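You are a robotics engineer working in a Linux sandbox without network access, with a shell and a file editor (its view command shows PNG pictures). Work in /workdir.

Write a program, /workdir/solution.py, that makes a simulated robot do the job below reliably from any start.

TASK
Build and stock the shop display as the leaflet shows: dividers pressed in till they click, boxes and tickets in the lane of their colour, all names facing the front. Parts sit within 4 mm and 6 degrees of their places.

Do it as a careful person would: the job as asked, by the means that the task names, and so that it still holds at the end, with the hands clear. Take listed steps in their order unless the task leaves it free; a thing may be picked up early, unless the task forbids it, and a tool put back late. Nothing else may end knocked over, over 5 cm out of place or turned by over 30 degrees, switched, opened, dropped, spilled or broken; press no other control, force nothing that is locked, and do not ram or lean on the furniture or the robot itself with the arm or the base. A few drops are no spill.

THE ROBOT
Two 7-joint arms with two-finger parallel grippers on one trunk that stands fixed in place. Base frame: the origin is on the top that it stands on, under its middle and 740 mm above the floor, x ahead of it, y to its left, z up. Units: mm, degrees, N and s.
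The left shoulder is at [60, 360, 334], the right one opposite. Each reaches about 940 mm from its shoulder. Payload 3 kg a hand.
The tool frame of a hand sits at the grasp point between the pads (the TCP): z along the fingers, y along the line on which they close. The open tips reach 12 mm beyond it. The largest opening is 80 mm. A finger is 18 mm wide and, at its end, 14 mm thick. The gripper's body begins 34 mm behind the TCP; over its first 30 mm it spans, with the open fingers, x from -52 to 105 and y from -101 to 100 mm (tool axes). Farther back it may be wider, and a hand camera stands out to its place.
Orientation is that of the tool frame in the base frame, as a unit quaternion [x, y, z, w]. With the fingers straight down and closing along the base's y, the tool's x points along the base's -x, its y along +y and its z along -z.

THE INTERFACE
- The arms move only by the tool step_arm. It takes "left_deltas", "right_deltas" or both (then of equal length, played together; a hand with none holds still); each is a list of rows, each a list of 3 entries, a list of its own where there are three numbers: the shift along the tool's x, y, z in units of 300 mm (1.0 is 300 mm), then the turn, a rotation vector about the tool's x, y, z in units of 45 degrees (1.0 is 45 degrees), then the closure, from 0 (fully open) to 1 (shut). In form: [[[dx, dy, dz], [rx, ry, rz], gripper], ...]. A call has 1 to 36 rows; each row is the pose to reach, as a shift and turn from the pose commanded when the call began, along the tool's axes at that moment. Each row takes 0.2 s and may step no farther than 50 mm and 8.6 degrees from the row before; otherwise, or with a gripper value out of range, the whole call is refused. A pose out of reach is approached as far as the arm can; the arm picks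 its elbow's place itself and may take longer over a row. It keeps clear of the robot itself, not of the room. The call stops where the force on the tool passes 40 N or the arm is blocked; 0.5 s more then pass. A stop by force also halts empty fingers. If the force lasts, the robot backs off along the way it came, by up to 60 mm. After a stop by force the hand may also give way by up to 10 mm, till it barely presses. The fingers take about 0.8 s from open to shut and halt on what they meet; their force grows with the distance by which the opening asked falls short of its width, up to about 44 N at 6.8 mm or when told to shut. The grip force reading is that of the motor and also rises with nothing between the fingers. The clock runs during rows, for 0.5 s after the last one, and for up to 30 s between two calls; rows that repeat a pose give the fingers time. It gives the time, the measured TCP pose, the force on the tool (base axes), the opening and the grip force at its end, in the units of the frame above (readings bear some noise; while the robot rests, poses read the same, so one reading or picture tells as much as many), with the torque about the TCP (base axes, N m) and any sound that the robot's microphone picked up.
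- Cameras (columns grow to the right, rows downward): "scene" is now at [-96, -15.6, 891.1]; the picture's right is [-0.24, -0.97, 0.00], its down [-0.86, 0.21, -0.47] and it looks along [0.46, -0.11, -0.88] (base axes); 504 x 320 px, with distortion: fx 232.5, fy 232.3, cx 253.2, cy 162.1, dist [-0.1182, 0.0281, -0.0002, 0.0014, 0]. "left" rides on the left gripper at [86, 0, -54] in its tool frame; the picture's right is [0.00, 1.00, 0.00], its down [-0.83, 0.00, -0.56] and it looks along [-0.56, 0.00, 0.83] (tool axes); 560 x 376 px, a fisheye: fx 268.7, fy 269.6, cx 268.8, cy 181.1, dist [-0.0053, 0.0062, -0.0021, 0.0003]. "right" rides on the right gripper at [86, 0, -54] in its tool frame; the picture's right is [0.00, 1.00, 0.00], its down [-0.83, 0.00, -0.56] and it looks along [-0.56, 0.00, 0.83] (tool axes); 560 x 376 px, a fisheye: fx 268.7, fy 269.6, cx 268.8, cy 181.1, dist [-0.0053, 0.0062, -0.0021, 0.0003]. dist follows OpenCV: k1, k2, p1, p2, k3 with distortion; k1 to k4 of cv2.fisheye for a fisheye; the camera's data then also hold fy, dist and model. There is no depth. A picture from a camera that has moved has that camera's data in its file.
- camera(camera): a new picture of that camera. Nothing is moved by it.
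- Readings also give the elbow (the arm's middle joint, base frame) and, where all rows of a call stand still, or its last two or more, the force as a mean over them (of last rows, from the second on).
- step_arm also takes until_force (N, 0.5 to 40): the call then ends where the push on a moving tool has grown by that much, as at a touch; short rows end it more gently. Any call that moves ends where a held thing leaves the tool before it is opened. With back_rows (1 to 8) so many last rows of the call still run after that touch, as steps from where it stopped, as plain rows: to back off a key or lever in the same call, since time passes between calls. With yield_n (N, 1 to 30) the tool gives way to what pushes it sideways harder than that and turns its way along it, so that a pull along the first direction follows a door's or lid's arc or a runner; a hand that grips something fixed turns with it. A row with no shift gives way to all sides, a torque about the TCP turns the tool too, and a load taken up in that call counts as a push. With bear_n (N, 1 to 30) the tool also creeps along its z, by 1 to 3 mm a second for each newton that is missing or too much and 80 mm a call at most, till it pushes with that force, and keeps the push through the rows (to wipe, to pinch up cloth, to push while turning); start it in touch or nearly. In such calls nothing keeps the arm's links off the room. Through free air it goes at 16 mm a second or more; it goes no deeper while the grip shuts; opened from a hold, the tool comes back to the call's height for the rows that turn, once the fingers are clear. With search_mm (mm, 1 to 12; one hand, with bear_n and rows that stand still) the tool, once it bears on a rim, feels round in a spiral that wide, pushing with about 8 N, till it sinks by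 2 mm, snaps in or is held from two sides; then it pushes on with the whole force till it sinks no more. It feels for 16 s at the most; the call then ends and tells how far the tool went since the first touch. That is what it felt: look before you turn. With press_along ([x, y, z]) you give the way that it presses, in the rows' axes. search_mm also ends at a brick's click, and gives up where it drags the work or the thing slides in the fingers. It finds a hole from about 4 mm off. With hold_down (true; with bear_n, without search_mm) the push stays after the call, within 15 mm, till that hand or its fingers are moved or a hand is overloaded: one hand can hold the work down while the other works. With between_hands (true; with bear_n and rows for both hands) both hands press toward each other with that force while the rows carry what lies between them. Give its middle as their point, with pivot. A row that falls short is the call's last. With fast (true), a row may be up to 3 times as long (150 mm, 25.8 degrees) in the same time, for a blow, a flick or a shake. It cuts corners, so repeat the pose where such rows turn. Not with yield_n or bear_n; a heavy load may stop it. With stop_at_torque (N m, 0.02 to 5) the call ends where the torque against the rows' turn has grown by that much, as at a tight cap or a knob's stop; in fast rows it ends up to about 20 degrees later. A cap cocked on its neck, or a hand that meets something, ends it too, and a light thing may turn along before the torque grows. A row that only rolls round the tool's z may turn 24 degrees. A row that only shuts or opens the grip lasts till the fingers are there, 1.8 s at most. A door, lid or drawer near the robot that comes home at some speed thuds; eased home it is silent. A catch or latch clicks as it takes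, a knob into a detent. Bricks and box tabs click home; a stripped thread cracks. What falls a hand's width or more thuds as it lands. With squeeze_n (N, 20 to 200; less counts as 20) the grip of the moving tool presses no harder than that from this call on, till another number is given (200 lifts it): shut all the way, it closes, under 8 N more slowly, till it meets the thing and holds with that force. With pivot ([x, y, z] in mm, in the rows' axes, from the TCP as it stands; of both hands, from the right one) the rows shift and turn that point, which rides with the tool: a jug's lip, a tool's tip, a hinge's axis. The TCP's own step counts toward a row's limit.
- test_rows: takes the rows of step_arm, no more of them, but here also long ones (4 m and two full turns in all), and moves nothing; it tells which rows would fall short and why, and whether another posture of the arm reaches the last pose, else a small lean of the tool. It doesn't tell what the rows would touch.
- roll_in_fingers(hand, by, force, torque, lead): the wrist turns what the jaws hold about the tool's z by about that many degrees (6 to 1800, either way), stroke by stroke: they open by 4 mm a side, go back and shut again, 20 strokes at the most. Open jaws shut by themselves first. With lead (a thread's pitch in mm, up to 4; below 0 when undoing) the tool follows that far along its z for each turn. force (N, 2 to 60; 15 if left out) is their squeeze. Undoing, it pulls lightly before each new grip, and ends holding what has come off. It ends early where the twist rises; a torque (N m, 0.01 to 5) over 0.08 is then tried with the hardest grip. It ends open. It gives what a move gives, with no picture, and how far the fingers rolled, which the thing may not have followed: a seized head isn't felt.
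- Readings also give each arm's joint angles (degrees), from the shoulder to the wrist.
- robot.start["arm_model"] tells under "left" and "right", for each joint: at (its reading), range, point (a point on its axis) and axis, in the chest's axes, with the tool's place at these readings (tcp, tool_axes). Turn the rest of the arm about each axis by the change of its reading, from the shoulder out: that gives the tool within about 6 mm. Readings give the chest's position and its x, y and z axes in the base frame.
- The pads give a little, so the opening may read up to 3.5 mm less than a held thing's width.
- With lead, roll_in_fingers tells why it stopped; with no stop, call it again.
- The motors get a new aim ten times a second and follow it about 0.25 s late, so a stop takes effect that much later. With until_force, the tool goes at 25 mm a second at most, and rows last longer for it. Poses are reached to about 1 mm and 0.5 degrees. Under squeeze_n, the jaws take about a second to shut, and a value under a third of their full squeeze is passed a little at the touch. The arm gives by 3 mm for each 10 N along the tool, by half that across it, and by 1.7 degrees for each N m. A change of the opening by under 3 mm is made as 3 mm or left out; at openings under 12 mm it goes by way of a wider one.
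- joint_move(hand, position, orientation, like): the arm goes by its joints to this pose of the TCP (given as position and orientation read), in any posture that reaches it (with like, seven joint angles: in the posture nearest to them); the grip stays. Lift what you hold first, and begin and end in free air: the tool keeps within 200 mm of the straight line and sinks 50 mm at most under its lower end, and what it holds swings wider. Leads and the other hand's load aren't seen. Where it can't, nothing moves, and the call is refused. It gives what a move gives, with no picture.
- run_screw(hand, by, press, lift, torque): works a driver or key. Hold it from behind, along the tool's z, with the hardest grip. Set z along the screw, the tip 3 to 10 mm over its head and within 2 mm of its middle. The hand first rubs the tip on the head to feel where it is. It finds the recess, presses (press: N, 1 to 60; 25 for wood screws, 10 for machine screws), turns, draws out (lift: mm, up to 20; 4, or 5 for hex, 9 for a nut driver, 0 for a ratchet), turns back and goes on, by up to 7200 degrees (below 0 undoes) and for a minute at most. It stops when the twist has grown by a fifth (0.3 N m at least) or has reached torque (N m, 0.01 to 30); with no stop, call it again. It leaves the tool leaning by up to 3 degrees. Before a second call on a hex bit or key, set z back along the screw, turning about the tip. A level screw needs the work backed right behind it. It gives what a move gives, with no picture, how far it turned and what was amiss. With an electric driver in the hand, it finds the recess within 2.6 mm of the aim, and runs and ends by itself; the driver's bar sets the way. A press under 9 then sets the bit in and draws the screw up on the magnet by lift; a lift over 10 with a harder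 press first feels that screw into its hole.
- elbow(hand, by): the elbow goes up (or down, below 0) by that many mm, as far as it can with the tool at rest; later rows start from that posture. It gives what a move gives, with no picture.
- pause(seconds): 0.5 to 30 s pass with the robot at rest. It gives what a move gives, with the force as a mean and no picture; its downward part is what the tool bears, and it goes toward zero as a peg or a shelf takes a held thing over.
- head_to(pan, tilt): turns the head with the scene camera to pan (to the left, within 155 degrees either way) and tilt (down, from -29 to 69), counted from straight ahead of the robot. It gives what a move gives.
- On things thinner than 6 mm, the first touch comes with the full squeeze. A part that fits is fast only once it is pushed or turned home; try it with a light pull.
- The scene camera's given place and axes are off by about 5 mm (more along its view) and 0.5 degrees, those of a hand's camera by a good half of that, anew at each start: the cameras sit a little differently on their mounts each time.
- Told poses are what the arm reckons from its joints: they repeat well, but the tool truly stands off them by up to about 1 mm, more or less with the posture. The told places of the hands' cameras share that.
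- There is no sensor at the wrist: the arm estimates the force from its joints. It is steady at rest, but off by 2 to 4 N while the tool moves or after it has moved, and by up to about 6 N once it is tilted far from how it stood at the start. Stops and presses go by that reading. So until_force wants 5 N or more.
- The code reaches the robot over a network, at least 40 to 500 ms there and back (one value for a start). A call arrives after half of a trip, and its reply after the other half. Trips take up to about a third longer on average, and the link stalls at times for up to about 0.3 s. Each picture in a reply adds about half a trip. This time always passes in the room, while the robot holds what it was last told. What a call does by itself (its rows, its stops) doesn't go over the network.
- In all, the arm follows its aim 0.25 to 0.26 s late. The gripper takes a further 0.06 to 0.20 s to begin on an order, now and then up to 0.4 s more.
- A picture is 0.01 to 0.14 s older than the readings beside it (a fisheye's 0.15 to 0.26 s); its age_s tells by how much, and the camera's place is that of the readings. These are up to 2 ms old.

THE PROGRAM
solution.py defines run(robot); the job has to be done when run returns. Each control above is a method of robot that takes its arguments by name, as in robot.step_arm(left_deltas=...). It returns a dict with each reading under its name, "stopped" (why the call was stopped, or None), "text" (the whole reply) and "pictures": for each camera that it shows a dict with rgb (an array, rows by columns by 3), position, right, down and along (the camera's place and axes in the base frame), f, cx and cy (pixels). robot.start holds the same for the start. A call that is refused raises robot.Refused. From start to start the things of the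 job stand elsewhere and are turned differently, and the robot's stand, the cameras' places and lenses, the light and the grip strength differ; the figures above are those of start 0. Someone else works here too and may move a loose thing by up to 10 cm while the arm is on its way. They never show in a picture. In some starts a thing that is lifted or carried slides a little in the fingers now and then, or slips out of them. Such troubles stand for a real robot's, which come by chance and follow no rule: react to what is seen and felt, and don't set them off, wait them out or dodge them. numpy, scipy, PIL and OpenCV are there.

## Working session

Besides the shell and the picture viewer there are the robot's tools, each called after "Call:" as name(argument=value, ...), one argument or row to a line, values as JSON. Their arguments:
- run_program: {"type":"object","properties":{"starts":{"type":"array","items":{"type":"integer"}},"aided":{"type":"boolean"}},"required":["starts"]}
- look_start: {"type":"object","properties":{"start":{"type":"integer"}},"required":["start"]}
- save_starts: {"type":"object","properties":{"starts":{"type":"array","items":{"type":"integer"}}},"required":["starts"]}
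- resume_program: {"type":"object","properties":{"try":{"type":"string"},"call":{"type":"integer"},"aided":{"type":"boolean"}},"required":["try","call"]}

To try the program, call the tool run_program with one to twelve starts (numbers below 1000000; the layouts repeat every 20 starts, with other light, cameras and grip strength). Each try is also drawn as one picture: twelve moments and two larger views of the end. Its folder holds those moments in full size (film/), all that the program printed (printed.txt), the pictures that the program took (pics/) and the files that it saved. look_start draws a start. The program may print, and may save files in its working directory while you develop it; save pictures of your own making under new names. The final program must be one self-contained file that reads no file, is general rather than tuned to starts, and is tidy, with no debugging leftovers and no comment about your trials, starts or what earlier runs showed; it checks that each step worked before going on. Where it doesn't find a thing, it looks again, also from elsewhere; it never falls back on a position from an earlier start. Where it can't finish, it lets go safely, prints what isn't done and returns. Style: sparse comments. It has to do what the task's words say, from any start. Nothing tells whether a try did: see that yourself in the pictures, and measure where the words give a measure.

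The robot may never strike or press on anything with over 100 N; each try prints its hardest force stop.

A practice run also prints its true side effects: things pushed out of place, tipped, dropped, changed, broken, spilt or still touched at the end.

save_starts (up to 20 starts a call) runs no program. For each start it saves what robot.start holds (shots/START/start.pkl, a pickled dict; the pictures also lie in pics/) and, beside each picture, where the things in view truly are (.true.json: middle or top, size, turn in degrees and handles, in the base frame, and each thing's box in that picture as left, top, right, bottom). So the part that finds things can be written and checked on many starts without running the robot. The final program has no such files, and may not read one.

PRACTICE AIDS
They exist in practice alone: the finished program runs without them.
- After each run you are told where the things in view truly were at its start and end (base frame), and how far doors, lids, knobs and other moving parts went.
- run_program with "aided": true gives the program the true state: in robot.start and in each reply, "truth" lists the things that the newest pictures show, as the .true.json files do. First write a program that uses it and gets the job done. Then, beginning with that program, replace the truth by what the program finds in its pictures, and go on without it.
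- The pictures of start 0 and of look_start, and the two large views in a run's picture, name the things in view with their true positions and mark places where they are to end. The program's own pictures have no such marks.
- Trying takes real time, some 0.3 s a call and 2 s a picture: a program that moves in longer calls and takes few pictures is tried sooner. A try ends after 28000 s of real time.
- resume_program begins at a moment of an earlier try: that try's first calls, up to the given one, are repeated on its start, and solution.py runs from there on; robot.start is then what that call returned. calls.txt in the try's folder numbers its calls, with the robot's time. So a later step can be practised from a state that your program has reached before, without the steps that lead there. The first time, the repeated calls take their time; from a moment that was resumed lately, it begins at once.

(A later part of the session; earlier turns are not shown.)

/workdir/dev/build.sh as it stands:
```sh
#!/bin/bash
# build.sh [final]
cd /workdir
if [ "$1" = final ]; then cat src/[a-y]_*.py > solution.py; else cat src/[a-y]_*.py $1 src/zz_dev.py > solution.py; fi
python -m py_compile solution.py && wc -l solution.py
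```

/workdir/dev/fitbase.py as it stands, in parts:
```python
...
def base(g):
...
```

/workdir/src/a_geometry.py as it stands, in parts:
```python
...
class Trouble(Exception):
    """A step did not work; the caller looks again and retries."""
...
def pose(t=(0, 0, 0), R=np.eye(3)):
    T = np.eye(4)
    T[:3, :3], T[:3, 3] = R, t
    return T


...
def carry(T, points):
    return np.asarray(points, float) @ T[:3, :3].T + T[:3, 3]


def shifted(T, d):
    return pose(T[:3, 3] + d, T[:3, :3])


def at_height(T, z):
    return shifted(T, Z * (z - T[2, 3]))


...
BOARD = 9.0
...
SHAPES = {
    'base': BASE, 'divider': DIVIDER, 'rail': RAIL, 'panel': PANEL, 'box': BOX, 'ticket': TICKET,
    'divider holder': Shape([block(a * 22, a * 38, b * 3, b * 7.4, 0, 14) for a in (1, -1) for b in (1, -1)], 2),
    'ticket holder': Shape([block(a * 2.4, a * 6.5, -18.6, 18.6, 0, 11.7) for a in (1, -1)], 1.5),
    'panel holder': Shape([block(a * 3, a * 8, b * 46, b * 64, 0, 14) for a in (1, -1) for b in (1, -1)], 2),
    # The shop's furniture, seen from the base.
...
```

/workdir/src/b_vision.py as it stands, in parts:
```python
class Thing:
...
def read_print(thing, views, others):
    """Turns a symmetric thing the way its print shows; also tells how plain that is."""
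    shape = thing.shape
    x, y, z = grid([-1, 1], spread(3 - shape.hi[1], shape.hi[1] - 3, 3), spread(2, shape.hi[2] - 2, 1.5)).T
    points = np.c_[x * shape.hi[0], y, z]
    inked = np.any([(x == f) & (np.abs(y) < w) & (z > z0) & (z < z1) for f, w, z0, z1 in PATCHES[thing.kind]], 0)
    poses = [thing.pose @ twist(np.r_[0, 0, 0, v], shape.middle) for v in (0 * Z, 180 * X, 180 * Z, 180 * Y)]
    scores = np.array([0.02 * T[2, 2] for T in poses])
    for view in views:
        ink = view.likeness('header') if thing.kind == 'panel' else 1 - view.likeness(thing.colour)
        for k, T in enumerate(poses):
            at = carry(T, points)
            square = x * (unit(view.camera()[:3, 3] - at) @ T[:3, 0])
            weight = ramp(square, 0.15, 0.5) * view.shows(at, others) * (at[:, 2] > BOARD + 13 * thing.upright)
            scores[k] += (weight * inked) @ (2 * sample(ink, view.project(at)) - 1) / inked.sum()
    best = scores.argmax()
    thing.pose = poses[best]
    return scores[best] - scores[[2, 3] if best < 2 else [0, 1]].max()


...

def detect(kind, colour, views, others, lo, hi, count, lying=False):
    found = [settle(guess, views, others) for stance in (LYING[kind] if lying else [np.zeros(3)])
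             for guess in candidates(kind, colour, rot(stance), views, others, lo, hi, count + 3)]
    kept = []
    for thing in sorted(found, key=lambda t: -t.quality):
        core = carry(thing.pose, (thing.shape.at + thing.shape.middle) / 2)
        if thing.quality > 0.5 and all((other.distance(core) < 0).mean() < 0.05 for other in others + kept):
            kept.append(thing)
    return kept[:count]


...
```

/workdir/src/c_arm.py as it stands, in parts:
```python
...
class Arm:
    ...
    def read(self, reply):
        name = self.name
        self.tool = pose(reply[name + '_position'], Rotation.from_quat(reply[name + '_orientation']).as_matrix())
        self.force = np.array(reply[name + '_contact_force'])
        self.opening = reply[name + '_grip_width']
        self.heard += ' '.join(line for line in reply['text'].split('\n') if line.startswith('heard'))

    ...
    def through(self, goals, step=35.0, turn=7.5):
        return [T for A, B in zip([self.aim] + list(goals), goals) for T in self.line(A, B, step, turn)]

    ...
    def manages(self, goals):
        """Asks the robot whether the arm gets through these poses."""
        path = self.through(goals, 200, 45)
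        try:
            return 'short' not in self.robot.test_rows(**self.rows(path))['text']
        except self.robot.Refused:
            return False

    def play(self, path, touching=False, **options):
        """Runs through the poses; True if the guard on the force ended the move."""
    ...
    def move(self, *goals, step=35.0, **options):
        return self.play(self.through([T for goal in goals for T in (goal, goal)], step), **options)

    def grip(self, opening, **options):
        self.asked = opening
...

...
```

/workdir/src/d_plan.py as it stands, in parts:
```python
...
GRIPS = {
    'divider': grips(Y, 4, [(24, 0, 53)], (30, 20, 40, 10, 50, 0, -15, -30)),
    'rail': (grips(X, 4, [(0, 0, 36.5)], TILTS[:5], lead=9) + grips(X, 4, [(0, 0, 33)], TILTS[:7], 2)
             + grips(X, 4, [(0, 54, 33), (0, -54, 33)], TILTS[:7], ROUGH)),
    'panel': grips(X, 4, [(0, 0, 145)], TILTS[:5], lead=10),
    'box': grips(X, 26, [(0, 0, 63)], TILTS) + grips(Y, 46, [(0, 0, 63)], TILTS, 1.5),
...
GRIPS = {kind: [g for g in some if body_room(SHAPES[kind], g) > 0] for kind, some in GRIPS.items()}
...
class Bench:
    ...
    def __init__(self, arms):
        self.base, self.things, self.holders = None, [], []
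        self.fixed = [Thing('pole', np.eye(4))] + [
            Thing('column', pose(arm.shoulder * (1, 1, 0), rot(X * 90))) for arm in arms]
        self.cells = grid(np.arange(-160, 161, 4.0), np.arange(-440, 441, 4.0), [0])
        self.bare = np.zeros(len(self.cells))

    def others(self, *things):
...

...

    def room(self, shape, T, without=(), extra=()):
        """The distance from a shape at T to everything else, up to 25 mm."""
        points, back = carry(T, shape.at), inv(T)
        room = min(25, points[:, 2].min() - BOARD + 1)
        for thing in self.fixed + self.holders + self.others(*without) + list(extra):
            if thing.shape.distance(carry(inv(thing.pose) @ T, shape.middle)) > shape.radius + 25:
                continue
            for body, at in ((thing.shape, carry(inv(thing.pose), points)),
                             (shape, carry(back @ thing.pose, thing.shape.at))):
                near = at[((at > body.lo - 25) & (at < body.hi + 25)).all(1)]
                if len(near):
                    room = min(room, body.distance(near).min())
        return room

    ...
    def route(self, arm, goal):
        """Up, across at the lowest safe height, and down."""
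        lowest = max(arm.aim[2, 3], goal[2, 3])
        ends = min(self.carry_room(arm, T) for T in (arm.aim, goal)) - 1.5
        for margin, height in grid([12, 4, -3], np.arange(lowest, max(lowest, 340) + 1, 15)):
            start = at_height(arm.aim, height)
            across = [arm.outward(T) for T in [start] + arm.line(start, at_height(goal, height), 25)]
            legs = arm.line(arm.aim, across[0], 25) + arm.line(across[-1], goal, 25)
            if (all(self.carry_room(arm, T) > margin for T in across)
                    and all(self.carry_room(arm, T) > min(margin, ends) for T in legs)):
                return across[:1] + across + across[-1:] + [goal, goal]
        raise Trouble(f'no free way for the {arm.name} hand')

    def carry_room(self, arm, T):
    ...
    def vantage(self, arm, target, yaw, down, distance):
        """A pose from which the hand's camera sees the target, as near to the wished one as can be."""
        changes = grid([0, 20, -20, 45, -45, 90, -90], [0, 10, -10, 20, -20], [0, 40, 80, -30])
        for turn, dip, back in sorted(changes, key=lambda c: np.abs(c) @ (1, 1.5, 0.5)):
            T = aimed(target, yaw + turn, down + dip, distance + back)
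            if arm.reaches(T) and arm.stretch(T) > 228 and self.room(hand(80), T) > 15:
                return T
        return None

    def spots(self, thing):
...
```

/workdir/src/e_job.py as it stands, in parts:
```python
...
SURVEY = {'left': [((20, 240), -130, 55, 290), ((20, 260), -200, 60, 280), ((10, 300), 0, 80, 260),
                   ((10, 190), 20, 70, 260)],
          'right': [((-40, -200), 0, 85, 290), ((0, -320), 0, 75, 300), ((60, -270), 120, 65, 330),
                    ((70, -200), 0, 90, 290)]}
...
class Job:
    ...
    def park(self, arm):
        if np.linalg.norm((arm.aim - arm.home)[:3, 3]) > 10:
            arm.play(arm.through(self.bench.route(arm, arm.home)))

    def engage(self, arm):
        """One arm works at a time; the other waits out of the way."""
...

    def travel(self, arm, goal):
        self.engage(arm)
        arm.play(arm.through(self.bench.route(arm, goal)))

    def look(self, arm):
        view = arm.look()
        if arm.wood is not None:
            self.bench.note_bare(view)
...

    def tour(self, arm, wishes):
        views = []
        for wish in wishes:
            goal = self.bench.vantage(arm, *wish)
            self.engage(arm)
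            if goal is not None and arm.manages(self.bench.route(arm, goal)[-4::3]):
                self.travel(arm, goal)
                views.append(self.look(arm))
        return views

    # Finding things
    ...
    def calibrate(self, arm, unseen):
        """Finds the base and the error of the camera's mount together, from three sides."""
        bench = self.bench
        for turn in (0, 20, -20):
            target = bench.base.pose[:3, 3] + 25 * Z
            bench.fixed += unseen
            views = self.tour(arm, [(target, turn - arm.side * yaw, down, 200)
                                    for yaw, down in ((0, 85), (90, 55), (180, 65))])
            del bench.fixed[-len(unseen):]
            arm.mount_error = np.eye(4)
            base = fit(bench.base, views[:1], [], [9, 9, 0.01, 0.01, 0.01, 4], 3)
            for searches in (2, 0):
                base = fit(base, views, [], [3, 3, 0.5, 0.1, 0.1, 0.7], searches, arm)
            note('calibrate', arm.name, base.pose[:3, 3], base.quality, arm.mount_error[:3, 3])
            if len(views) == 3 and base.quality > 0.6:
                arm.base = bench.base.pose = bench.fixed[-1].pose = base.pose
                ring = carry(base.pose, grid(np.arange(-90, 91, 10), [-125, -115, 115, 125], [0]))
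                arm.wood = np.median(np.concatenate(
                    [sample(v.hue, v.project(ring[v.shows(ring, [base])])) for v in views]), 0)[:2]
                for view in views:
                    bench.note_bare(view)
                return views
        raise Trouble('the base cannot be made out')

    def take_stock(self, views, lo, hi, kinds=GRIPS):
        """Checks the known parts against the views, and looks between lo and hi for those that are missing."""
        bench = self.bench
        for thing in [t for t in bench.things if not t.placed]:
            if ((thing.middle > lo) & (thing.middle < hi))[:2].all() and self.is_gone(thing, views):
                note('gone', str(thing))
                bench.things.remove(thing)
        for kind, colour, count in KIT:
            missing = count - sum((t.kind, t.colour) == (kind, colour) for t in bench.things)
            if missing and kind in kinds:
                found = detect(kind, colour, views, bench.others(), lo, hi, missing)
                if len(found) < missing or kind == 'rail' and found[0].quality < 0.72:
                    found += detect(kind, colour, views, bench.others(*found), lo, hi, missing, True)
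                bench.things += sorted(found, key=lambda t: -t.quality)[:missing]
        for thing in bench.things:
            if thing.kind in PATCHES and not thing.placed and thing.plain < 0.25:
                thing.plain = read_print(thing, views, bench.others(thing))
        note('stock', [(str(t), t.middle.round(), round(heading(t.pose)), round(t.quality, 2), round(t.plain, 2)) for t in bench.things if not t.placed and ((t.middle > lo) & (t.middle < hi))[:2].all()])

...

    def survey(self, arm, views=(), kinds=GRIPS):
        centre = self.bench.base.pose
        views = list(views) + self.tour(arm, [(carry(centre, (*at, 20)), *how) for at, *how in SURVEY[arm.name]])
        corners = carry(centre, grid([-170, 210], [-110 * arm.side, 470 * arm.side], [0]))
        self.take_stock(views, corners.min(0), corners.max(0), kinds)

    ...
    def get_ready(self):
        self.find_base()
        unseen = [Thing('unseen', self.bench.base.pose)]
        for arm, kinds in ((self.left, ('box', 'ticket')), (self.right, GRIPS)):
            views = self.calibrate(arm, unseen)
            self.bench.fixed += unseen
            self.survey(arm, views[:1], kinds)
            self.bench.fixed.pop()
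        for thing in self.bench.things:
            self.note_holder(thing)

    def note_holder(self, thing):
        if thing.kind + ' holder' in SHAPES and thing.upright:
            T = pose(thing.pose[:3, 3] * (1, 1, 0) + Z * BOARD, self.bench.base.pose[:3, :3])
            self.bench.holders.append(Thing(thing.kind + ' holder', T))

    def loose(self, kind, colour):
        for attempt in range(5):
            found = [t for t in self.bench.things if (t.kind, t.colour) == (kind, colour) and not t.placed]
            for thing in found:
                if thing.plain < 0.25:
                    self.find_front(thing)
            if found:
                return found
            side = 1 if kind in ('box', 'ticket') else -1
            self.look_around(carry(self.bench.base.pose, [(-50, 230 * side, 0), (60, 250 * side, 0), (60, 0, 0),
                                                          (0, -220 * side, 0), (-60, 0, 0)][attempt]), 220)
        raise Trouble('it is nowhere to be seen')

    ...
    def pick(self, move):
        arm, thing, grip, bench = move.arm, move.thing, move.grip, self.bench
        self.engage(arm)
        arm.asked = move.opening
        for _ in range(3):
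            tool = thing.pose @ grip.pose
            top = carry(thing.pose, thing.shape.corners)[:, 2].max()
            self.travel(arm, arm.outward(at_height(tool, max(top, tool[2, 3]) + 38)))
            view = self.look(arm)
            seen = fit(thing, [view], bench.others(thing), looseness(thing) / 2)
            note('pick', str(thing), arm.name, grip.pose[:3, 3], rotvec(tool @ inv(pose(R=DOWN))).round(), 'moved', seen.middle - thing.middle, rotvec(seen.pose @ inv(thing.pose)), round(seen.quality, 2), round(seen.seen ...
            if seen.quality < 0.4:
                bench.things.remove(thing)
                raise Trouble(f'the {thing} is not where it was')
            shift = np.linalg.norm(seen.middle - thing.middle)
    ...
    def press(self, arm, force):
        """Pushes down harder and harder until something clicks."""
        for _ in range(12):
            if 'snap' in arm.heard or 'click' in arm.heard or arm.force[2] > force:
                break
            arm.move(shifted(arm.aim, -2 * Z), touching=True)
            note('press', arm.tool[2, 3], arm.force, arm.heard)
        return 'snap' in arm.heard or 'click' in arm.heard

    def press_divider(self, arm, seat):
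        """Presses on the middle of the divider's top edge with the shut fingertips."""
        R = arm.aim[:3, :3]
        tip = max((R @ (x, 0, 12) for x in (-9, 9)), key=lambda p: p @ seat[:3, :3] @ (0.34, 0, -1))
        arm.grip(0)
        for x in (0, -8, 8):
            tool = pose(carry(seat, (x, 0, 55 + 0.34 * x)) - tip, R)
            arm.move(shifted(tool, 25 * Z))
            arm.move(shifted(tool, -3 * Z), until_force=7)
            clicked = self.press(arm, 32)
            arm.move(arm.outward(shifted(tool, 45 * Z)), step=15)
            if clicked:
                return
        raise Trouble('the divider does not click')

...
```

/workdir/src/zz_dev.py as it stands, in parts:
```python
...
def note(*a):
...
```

```bash
cd /workdir && for r in 019_start6 019_start1 019_start0; do grep "stock" runs/$r/notes.txt | head -2 | sed 's/array//g; s/  */ /g' | cut -c1-900; grep -c "front" runs/$r/notes.txt;  grep "lower\|press" runs/$r/notes.txt | cut -c1-80; done
```

```text
[26] stock [('teal box', ([338., 251., 45.]), 5, 0.87, 0.93), ('teal box', ([437., 80., 46.]), -10, 0.75, 0.36), ('orange box', ([457., 241., 46.]), -5, 0.85, 0.67), ('orange box', ([348., 154., 46.]), 25, 0.78, 1.29), ('purple box', ([437., 165., 46.]), 14, 0.88, 1.04), ('purple box', ([337., 80., 46.]), -8, 0.75, 0.43), ('teal ticket', ([253., 172., 28.]), 0, 0.69, 0.17), ('orange ticket', ([252., 92., 28.]), 0, 0.69, 0.01), ('purple ticket', ([253., 250., 29.]), 0, 0.56, 0.67)]
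[49] stock [('panel', ([ 461., -361., 84.]), 0, 0.71, 0.48), ('divider', ([ 283., -275., 42.]), 0, 0.8, 0.7), ('divider', ([ 283., -444., 43.]), 0, 0.77, 1.16), ('divider', ([ 283., -332., 42.]), 0, 0.75, 0.98), ('divider', ([ 283., -387., 43.]), 0, 0.71, 0.86), ('rail', ([ 390., -361., 26.]), 0, 0.84, 0.6)]
0
[60] lower divider True -0.5 [-2.3  0.3 -3.8] heard: snap
[74] lower divider True 1.3 [ 1.7 -0.4  0.1] 
[75] press 72.5 [ 2.4 -0.5  2.3] 
[76] press 72.2 [1.5 0.8 7.8] 
[77] press 71.9 [ 0.9 -1.1 13.1] 
[78] press 71.9 [-2.2 -2.  19.9] 
[79] press 71.9 [-4.3 -3.6 26.2] 
[86] press 86.9 [ 0.4 -1.9  4.4] 
[87] press 86.7 [-2.6 -2.2 10.6] 
[88] press 86.5 [-4.5 -2.1 16.3] 
[89] press 85.6 [-8.4 -3.2 19.2] heard: snap
[102] lower divider True 0.6 [ 2.3 -0.8 -4.1] heard: snap
[116] lower divider True 0.7 [ 3.5 -0.5 -4.2] heard: snap
[25] stock [('teal box', ([388., 180., 45.]), -10, 0.9, 0.68), ('teal box', ([289., 350., 44.]), 6, 0.87, 1.02), ('orange box', ([288., 265., 45.]), 69, 0.9, 1.29), ('orange box', ([389., 350., 45.]), 0, 0.88, 0.45), ('purple box', ([388., 265., 45.]), 14, 0.95, 1.55), ('purple box', ([289., 180., 45.]), -8, 0.91, 0.75), ('teal ticket', ([203., 270., 28.]), 0, 0.73, 0.27), ('orange ticket', ([203., 190., 28.]), 0, 0.8, 0.56), ('purple ticket', ([491., 168., 28.]), 26, 0.7, 0.08)]
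[48] stock [('panel', ([ 411., -259., 86.]), 0, 0.85, 0.5), ('divider', ([ 234., -343., 42.]), 0, 0.82, 0.81), ('divider', ([ 234., -287., 42.]), 0, 0.73, 0.93), ('divider', ([ 235., -231., 43.]), 0, 0.72, 0.9), ('divider', ([ 234., -175., 43.]), 0, 0.69, 1.33), ('rail', ([ 325., -368., 25.]), -167, 0.81, 0.96)]
0
[59] lower divider True 0.4 [ 2.9 -0.8 -2.5] heard: snap
[73] lower divider True 1.6 [2.  0.2 0.3] 
[74] press 72.7 [0.8 0.  3.1] 
[75] press 72.4 [ 1.7 -1.5  8.4] 
[76] press 71.9 [-1.3 -3.7 15.4] 
[77] press 71.9 [-3.3 -5.6 21.5] 
[78] press 71.8 [-5.2 -7.5 27.4] 
[85] press 86.7 [-0.7 -1.8  5.1] 
[86] press 86.5 [-2.6 -3.5 11.4] 
[87] press 86.4 [-4.3 -5.2 17.5] 
[88] press 85.8 [-6.7 -6.8 22.9] heard: snap
[101] lower divider True 0.8 [ 3.8 -1.  -3.9] heard: snap
[115] lower divider True -0.5 [ 2.4 -2.9 -2. ] heard: snap
[25] stock [('teal box', ([288., 300., 45.]), 6, 0.88, 0.98), ('teal box', ([388., 129., 45.]), -10, 0.83, 0.64), ('orange box', ([388., 300., 45.]), 0, 0.92, 0.34), ('orange box', ([288., 215., 45.]), 70, 0.8, 1.16), ('purple box', ([388., 214., 46.]), 14, 0.89, 1.5), ('purple box', ([288., 130., 46.]), -6, 0.84, 0.65), ('teal ticket', ([203., 221., 29.]), -1, 0.53, 0.28), ('orange ticket', ([203., 141., 28.]), 0, 0.66, 0.37), ('purple ticket', ([203., 300., 29.]), 0, 0.55, 0.79)]
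[48] stock [('panel', ([ 411., -310., 86.]), 0, 0.87, 0.59), ('divider', ([ 234., -394., 42.]), 0, 0.85, 0.72), ('divider', ([ 234., -282., 43.]), 0, 0.77, 0.77), ('divider', ([ 234., -338., 42.]), 0, 0.76, 0.72), ('divider', ([ 234., -225., 42.]), 0, 0.74, 0.68), ('rail', ([ 375., -271., 26.]), -176, 0.78, 0.38)]
0
[59] lower divider True -0.1 [ 1.9 -0.1 -1.5] heard: snap
[73] lower divider True 0.2 [ 3.8 -1.4 -1.7] heard: snap
[87] lower divider True -0.2 [ 5.5  0.  -1. ] heard: snap
[101] lower divider True -0.2 [1.7 0.2 1.1] heard: snap
```

```bash
cd /workdir && python - <<'P'
s=open('src/b_vision.py').read()
s=s.replace("[0.02 * T[2, 2] for T in poses]","[0.15 * T[2, 2] for T in poses]")
s=s.replace("def detect(kind, colour, views, others, lo, hi, count, lying=False):","def detect(kind, colour, views, others, furniture, lo, hi, count, lying=False):")
s=s.replace("for other in others + kept):","for other in others + furniture + kept):")
open('src/b_vision.py','w').write(s)
s=open('src/e_job.py').read()
s=s.replace("views, bench.others(), lo, hi, missing)","views, bench.others(), bench.fixed, lo, hi, missing)")
s=s.replace("found += detect(kind, colour, views, bench.others(*found), lo, hi, missing, True)","found += detect(kind, colour, views, bench.others() + found * (kind != 'rail'), bench.fixed,\n                                    lo, hi, missing, True)")
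s=s.replace('''            self.bench.fixed += unseen
            self.survey(arm, views[:1], kinds)
            self.bench.fixed.pop()
''','''            self.survey(arm, views[:1], unseen, kinds)
''')
s=s.replace('''    def survey(self, arm, views=(), kinds=GRIPS):
        centre = self.bench.base.pose
        views = list(views) + self.tour(arm, [(carry(centre, (*at, 20)), *how) for at, *how in SURVEY[arm.name]])''','''    def survey(self, arm, views, unseen, kinds):
        centre = self.bench.base.pose
        wishes = [(carry(centre, (*at, 20)), *how) for at, *how in SURVEY[arm.name]]
        views = views + self.tour(arm, wishes, unseen)''')
s=s.replace('''            bench.fixed += unseen
            views = self.tour(arm, [(target, turn - arm.side * yaw, down, 200)
                                    for yaw, down in ((0, 85), (90, 55), (180, 65))])
            del bench.fixed[-len(unseen):]
''','''            views = self.tour(arm, [(target, turn - arm.side * yaw, down, 200)
                                    for yaw, down in ((0, 85), (90, 55), (180, 65))], unseen)
''')
s=s.replace('''    def tour(self, arm, wishes):
        views = []
        for wish in wishes:
            goal = self.bench.vantage(arm, *wish)
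            self.engage(arm)
            if goal is not None and arm.manages(self.bench.route(arm, goal)[-4::3]):
                self.travel(arm, goal)
                views.append(self.look(arm))
        return views
''','''    def tour(self, arm, wishes, unseen=()):
        """Takes the wished views that the arm can get to, keeping out of space that is still unseen."""
        bench, views = self.bench, []
        bench.unseen = list(unseen)
        self.engage(arm)
        for wish in wishes:
            goal = bench.vantage(arm, *wish)
            route = bench.route(arm, goal) if goal is not None else None
            if route and arm.manages([route[0], *route[-4::3]]):
                arm.play(arm.through(route))
                views.append(self.look(arm))
        bench.unseen = []
        return views
''')
s=s.replace('''        if np.linalg.norm((arm.aim - arm.home)[:3, 3]) > 10:
            arm.play(arm.through(self.bench.route(arm, arm.home)))
''','''        if np.linalg.norm((arm.aim - arm.home)[:3, 3]) > 10:
            self.travel(arm, arm.home)
''')
s=s.replace('''        self.engage(arm)
        arm.play(arm.through(self.bench.route(arm, goal)))
''','''        self.engage(arm)
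        route = self.bench.route(arm, goal)
        if not route:
            raise Trouble(f'no free way for the {arm.name} hand')
        arm.play(arm.through(route))
''')
a=s.index("    def note_holder("); b=s.index("    def loose(")
s=s[:a]+s[b:]
s=s.replace("            self.note_holder(thing)\n","            self.bench.note_holder(thing)\n")
s=s.replace("        tool = thing.pose @ grip.pose\n        arm.move(at_height(tool, max(top","        if thing.kind == 'ticket':\n            bench.note_holder(thing)\n        tool = thing.pose @ grip.pose\n        arm.move(at_height(tool, max(top")
s=s.replace("            arm.move(shifted(arm.aim, -2 * Z), touching=True)\n            note('press'","            arm.move(shifted(arm.aim, -Z * (2 if arm.force[2] < 26 else 1)), touching=True)\n            note('press'")
s=s.replace("self.press(arm, 32)","self.press(arm, 34)").replace("        for _ in range(12):\n            if 'snap'","        for _ in range(14):\n            if 'snap'")
open('src/e_job.py','w').write(s)
s=open('src/d_plan.py').read()
s=s.replace("        raise Trouble(f'no free way for the {arm.name} hand')\n","        return None\n")
s=s.replace("self.base, self.things, self.holders = None, [], []","self.base, self.things, self.holders, self.unseen = None, [], [], []")
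s=s.replace("self.fixed + self.holders + self.others(*without) + list(extra):","self.fixed + self.unseen + self.holders + self.others(*without):")
s=s.replace("def room(self, shape, T, without=(), extra=()):","def room(self, shape, T, without=()):")
s=s.replace('''    def room(self''','''    def note_holder(self, thing):
        """A thin part that stands on the board stands in a holder."""
        kind = thing.kind + ' holder'
        if kind in SHAPES and thing.upright and thing.pose[2, 3] < BOARD + 4:
            self.holders = [h for h in self.holders if np.linalg.norm((h.pose - thing.pose)[:3, 3]) > 25]
            self.holders.append(Thing(kind, pose(at_height(thing.pose, BOARD)[:3, 3], self.base.pose[:3, :3])))

    def room(self''',1)
open('src/d_plan.py','w').write(s)
P
dev/build.sh
```

```text
1405 solution.py
```

Call:
run_program(
  starts=[1,0,7],
  aided=true,
)

```text
start 1: the program ran to its end; ended at 604 s after 340 calls; force stops 0; side effects: pressed on wall x- with the arm or base; picture: runs/020_start1/film.png
truly, at the start (base frame, mm): front rail middle [324.0, -368.0, 26.0], turned 103.0 degrees; back panel middle [410.0, -260.0, 85.0], turned -90.0 degrees; teal floss box middle [288.0, 350.0, 45.0], turned -84.0 degrees; teal floss box middle [388.0, 180.0, 45.0], turned -100.0 degrees; teal price ticket middle [203.0, 270.0, 28.0], turned -90.0 degrees; orange plaster box middle [288.0, 265.0, 45.0], turned -20.0 degrees; orange plaster box middle [388.0, 350.0, 45.0], turned -90.0 degrees; orange price ticket middle [203.0, 190.0, 28.0], turned -90.0 degrees; purple cotton bud box middle [288.0, 180.0, 45.0], turned -98.0 degrees; purple cotton bud box middle [388.0, 265.0, 45.0], turned -76.0 degrees; purple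 price ticket middle [203.0, 350.0, 28.0], turned -90.0 degrees; lane divider middle [233.0, -175.0, 42.0], turned -90.0 degrees; lane divider middle [233.0, -231.0, 42.0], turned -90.0 degrees; lane divider middle [233.0, -287.0, 42.0], turned -90.0 degrees; lane divider middle [233.0, -343.0, 42.0], turned -90.0 degrees; display leaflet middle [570.0, 303.0, 133.0], turned -91.0 degrees
truly, at the end (base frame, mm): front rail middle [256.0, 9.0, 35.0], turned -90.0 degrees; back panel middle [409.0, -239.0, 85.0], turned -90.0 degrees; teal floss box middle [288.0, 351.0, 45.0], turned -85.0 degrees; teal floss box middle [280.0, 64.0, 66.0], turned -90.0 degrees; teal price ticket middle [203.0, 270.0, 28.0], turned -90.0 degrees; orange plaster box middle [294.0, 294.0, 44.0], turned 6.0 degrees; orange plaster box middle [280.0, 10.0, 66.0], turned -90.0 degrees; orange price ticket middle [203.0, 190.0, 28.0], turned -90.0 degrees; purple cotton bud box middle [280.0, -44.0, 66.0], turned -90.0 degrees; purple cotton bud box middle [323.0, -44.0, 90.0], turned -90.0 degrees; purple price ticket middle [203.0, 350.0, 28.0], turned -90.0 degrees; lane divider middle [301.0, 91.0, 51.0], turned -89.0 degrees; lane divider middle [302.0, 37.0, 51.0], turned -89.0 degrees; lane divider middle [302.0, -17.0, 51.0], turned -89.0 degrees; lane divider middle [302.0, -71.0, 51.0], turned -90.0 degrees; display base middle [302.0, 10.0, 34.0], turned -90.0 degrees
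the panel does not slide; trying again
stopped in row 7 (right hand): the held thing left the tool; trying again
the orange box is not where it was; trying again
Stopped: stopped in row 3 (right hand): the arm was blocked (forearm on something outside).
Not done: orange box, teal box, panel, orange ticket, teal ticket, purple ticket

start 0: the program ran to its end; ended at 585 s after 306 calls; force stops 0; side effects: pressed on wall x- with the arm or base; picture: runs/020_start0/film.png
truly, at the start (base frame, mm): front rail middle [374.0, -271.0, 26.0], turned 94.0 degrees; back panel middle [410.0, -310.0, 85.0], turned -90.0 degrees; teal floss box middle [288.0, 300.0, 45.0], turned -84.0 degrees; teal floss box middle [388.0, 130.0, 45.0], turned -100.0 degrees; teal price ticket middle [203.0, 220.0, 28.0], turned -90.0 degrees; orange plaster box middle [288.0, 215.0, 45.0], turned -20.0 degrees; orange plaster box middle [388.0, 300.0, 45.0], turned -90.0 degrees; orange price ticket middle [203.0, 140.0, 28.0], turned -90.0 degrees; purple cotton bud box middle [288.0, 130.0, 45.0], turned -98.0 degrees; purple cotton bud box middle [388.0, 215.0, 45.0], turned -76.0 degrees; purple price ticket middle [203.0, 300.0, 28.0], turned -90.0 degrees; lane divider middle [233.0, -225.0, 42.0], turned -90.0 degrees; lane divider middle [233.0, -281.0, 42.0], turned -90.0 degrees; lane divider middle [233.0, -337.0, 42.0], turned -90.0 degrees; lane divider middle [233.0, -393.0, 42.0], turned -90.0 degrees; display leaflet middle [564.0, 281.0, 133.0], turned -89.0 degrees
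truly, at the end (base frame, mm): front rail middle [258.0, -41.0, 35.0], turned -90.0 degrees; back panel middle [409.0, -409.0, 85.0], turned -90.0 degrees; teal floss box middle [325.0, 13.0, 90.0], turned -90.0 degrees; teal floss box middle [280.0, 13.0, 66.0], turned -90.0 degrees; teal price ticket middle [203.0, 220.0, 28.0], turned -90.0 degrees; orange plaster box middle [280.0, -41.0, 66.0], turned -90.0 degrees; orange plaster box middle [324.0, -39.0, 90.0], turned -91.0 degrees; orange price ticket middle [203.0, 140.0, 28.0], turned -90.0 degrees; purple cotton bud box middle [279.0, -94.0, 66.0], turned -91.0 degrees; purple cotton bud box middle [323.0, -95.0, 90.0], turned -91.0 degrees; purple price ticket middle [203.0, 300.0, 28.0], turned -90.0 degrees; lane divider middle [303.0, 41.0, 51.0], turned -90.0 degrees; lane divider middle [303.0, -13.0, 51.0], turned -90.0 degrees; lane divider middle [303.0, -67.0, 51.0], turned -90.0 degrees; lane divider middle [303.0, -121.0, 51.0], turned -90.0 degrees; display base middle [303.0, -40.0, 34.0], turned -90.0 degrees
the panel does not slide; trying again
the panel does not slide; trying again
stopped in row 4 (right hand): the held thing left the tool; trying again
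Stopped: stopped in row 5 (right hand): the arm was blocked (forearm on something outside).
Not done: panel, orange ticket, teal ticket, purple ticket

start 7: the program ran to its end; ended at 521 s after 274 calls; force stops 0; side effects: none; picture: runs/020_start7/film.png
truly, at the start (base frame, mm): front rail middle [340.0, -410.0, 26.0], turned -90.0 degrees; back panel middle [410.0, -410.0, 85.0], turned -90.0 degrees; teal floss box middle [288.0, 200.0, 45.0], turned -84.0 degrees; teal floss box middle [388.0, 30.0, 45.0], turned -100.0 degrees; teal price ticket middle [203.0, 120.0, 28.0], turned -90.0 degrees; orange plaster box middle [288.0, 115.0, 45.0], turned -20.0 degrees; orange plaster box middle [394.0, 216.0, 45.0], turned -131.0 degrees; orange price ticket middle [203.0, 40.0, 28.0], turned -90.0 degrees; purple cotton bud box middle [288.0, 30.0, 45.0], turned -98.0 degrees; purple cotton bud box middle [388.0, 115.0, 45.0], turned -76.0 degrees; purple price ticket middle [203.0, 200.0, 28.0], turned -90.0 degrees; lane divider middle [233.0, -325.0, 42.0], turned -90.0 degrees; lane divider middle [233.0, -381.0, 42.0], turned -90.0 degrees; lane divider middle [233.0, -437.0, 42.0], turned -90.0 degrees; lane divider middle [233.0, -493.0, 42.0], turned -90.0 degrees; display leaflet middle [566.0, 143.0, 133.0], turned -88.0 degrees
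truly, at the end (base frame, mm): front rail middle [258.0, -140.0, 35.0], turned -90.0 degrees; back panel middle [409.0, -467.0, 85.0], turned -90.0 degrees; teal floss box middle [288.0, 200.0, 45.0], turned -84.0 degrees; teal floss box middle [281.0, -85.0, 66.0], turned -90.0 degrees; teal price ticket middle [203.0, 120.0, 28.0], turned -90.0 degrees; orange plaster box middle [281.0, -141.0, 66.0], turned -90.0 degrees; orange plaster box middle [394.0, 216.0, 45.0], turned -131.0 degrees; orange price ticket middle [203.0, 40.0, 28.0], turned -90.0 degrees; purple cotton bud box middle [339.0, -21.0, 22.0], turned -91.0 degrees; purple cotton bud box middle [280.0, -195.0, 66.0], turned -90.0 degrees; purple price ticket middle [203.0, 200.0, 28.0], turned -90.0 degrees; lane divider middle [303.0, -59.0, 51.0], turned -90.0 degrees; lane divider middle [303.0, -113.0, 51.0], turned -90.0 degrees; lane divider middle [303.0, -167.0, 51.0], turned -90.0 degrees; lane divider middle [303.0, -221.0, 51.0], turned -90.0 degrees; display base middle [303.0, -140.0, 34.0], turned -90.0 degrees
the panel does not slide; trying again
stopped in row 7 (left hand): the held thing left the tool; trying again
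no hand can get at it; trying again
no hand can get at it; trying again
Stopped: no hand can get at it.
Not done: purple box, orange box, teal box, panel, orange ticket, teal ticket, purple ticket
```

```bash
cd /workdir && ls && ls runs && wc -l src/*
```

```text
__pycache__
dev
pics
runs
shots
solution.py
src
start0
002_start1
003_start0
004_start8
005_start8
006_start8
007_start8
008_start0
008_start2
009_start1
009_start11
009_start16
009_start3
009_start4
009_start7
010_start1
011_start8
012_start8
013_start8
014_start8
015_start8
016_start8
017_start8
018_start8
019_start0
019_start1
019_start6
020_start0
020_start1
020_start7
  214 src/a_geometry.py
  350 src/b_vision.py
  119 src/c_arm.py
  213 src/d_plan.py
  452 src/e_job.py
   57 src/zz_dev.py
 1405 total
```

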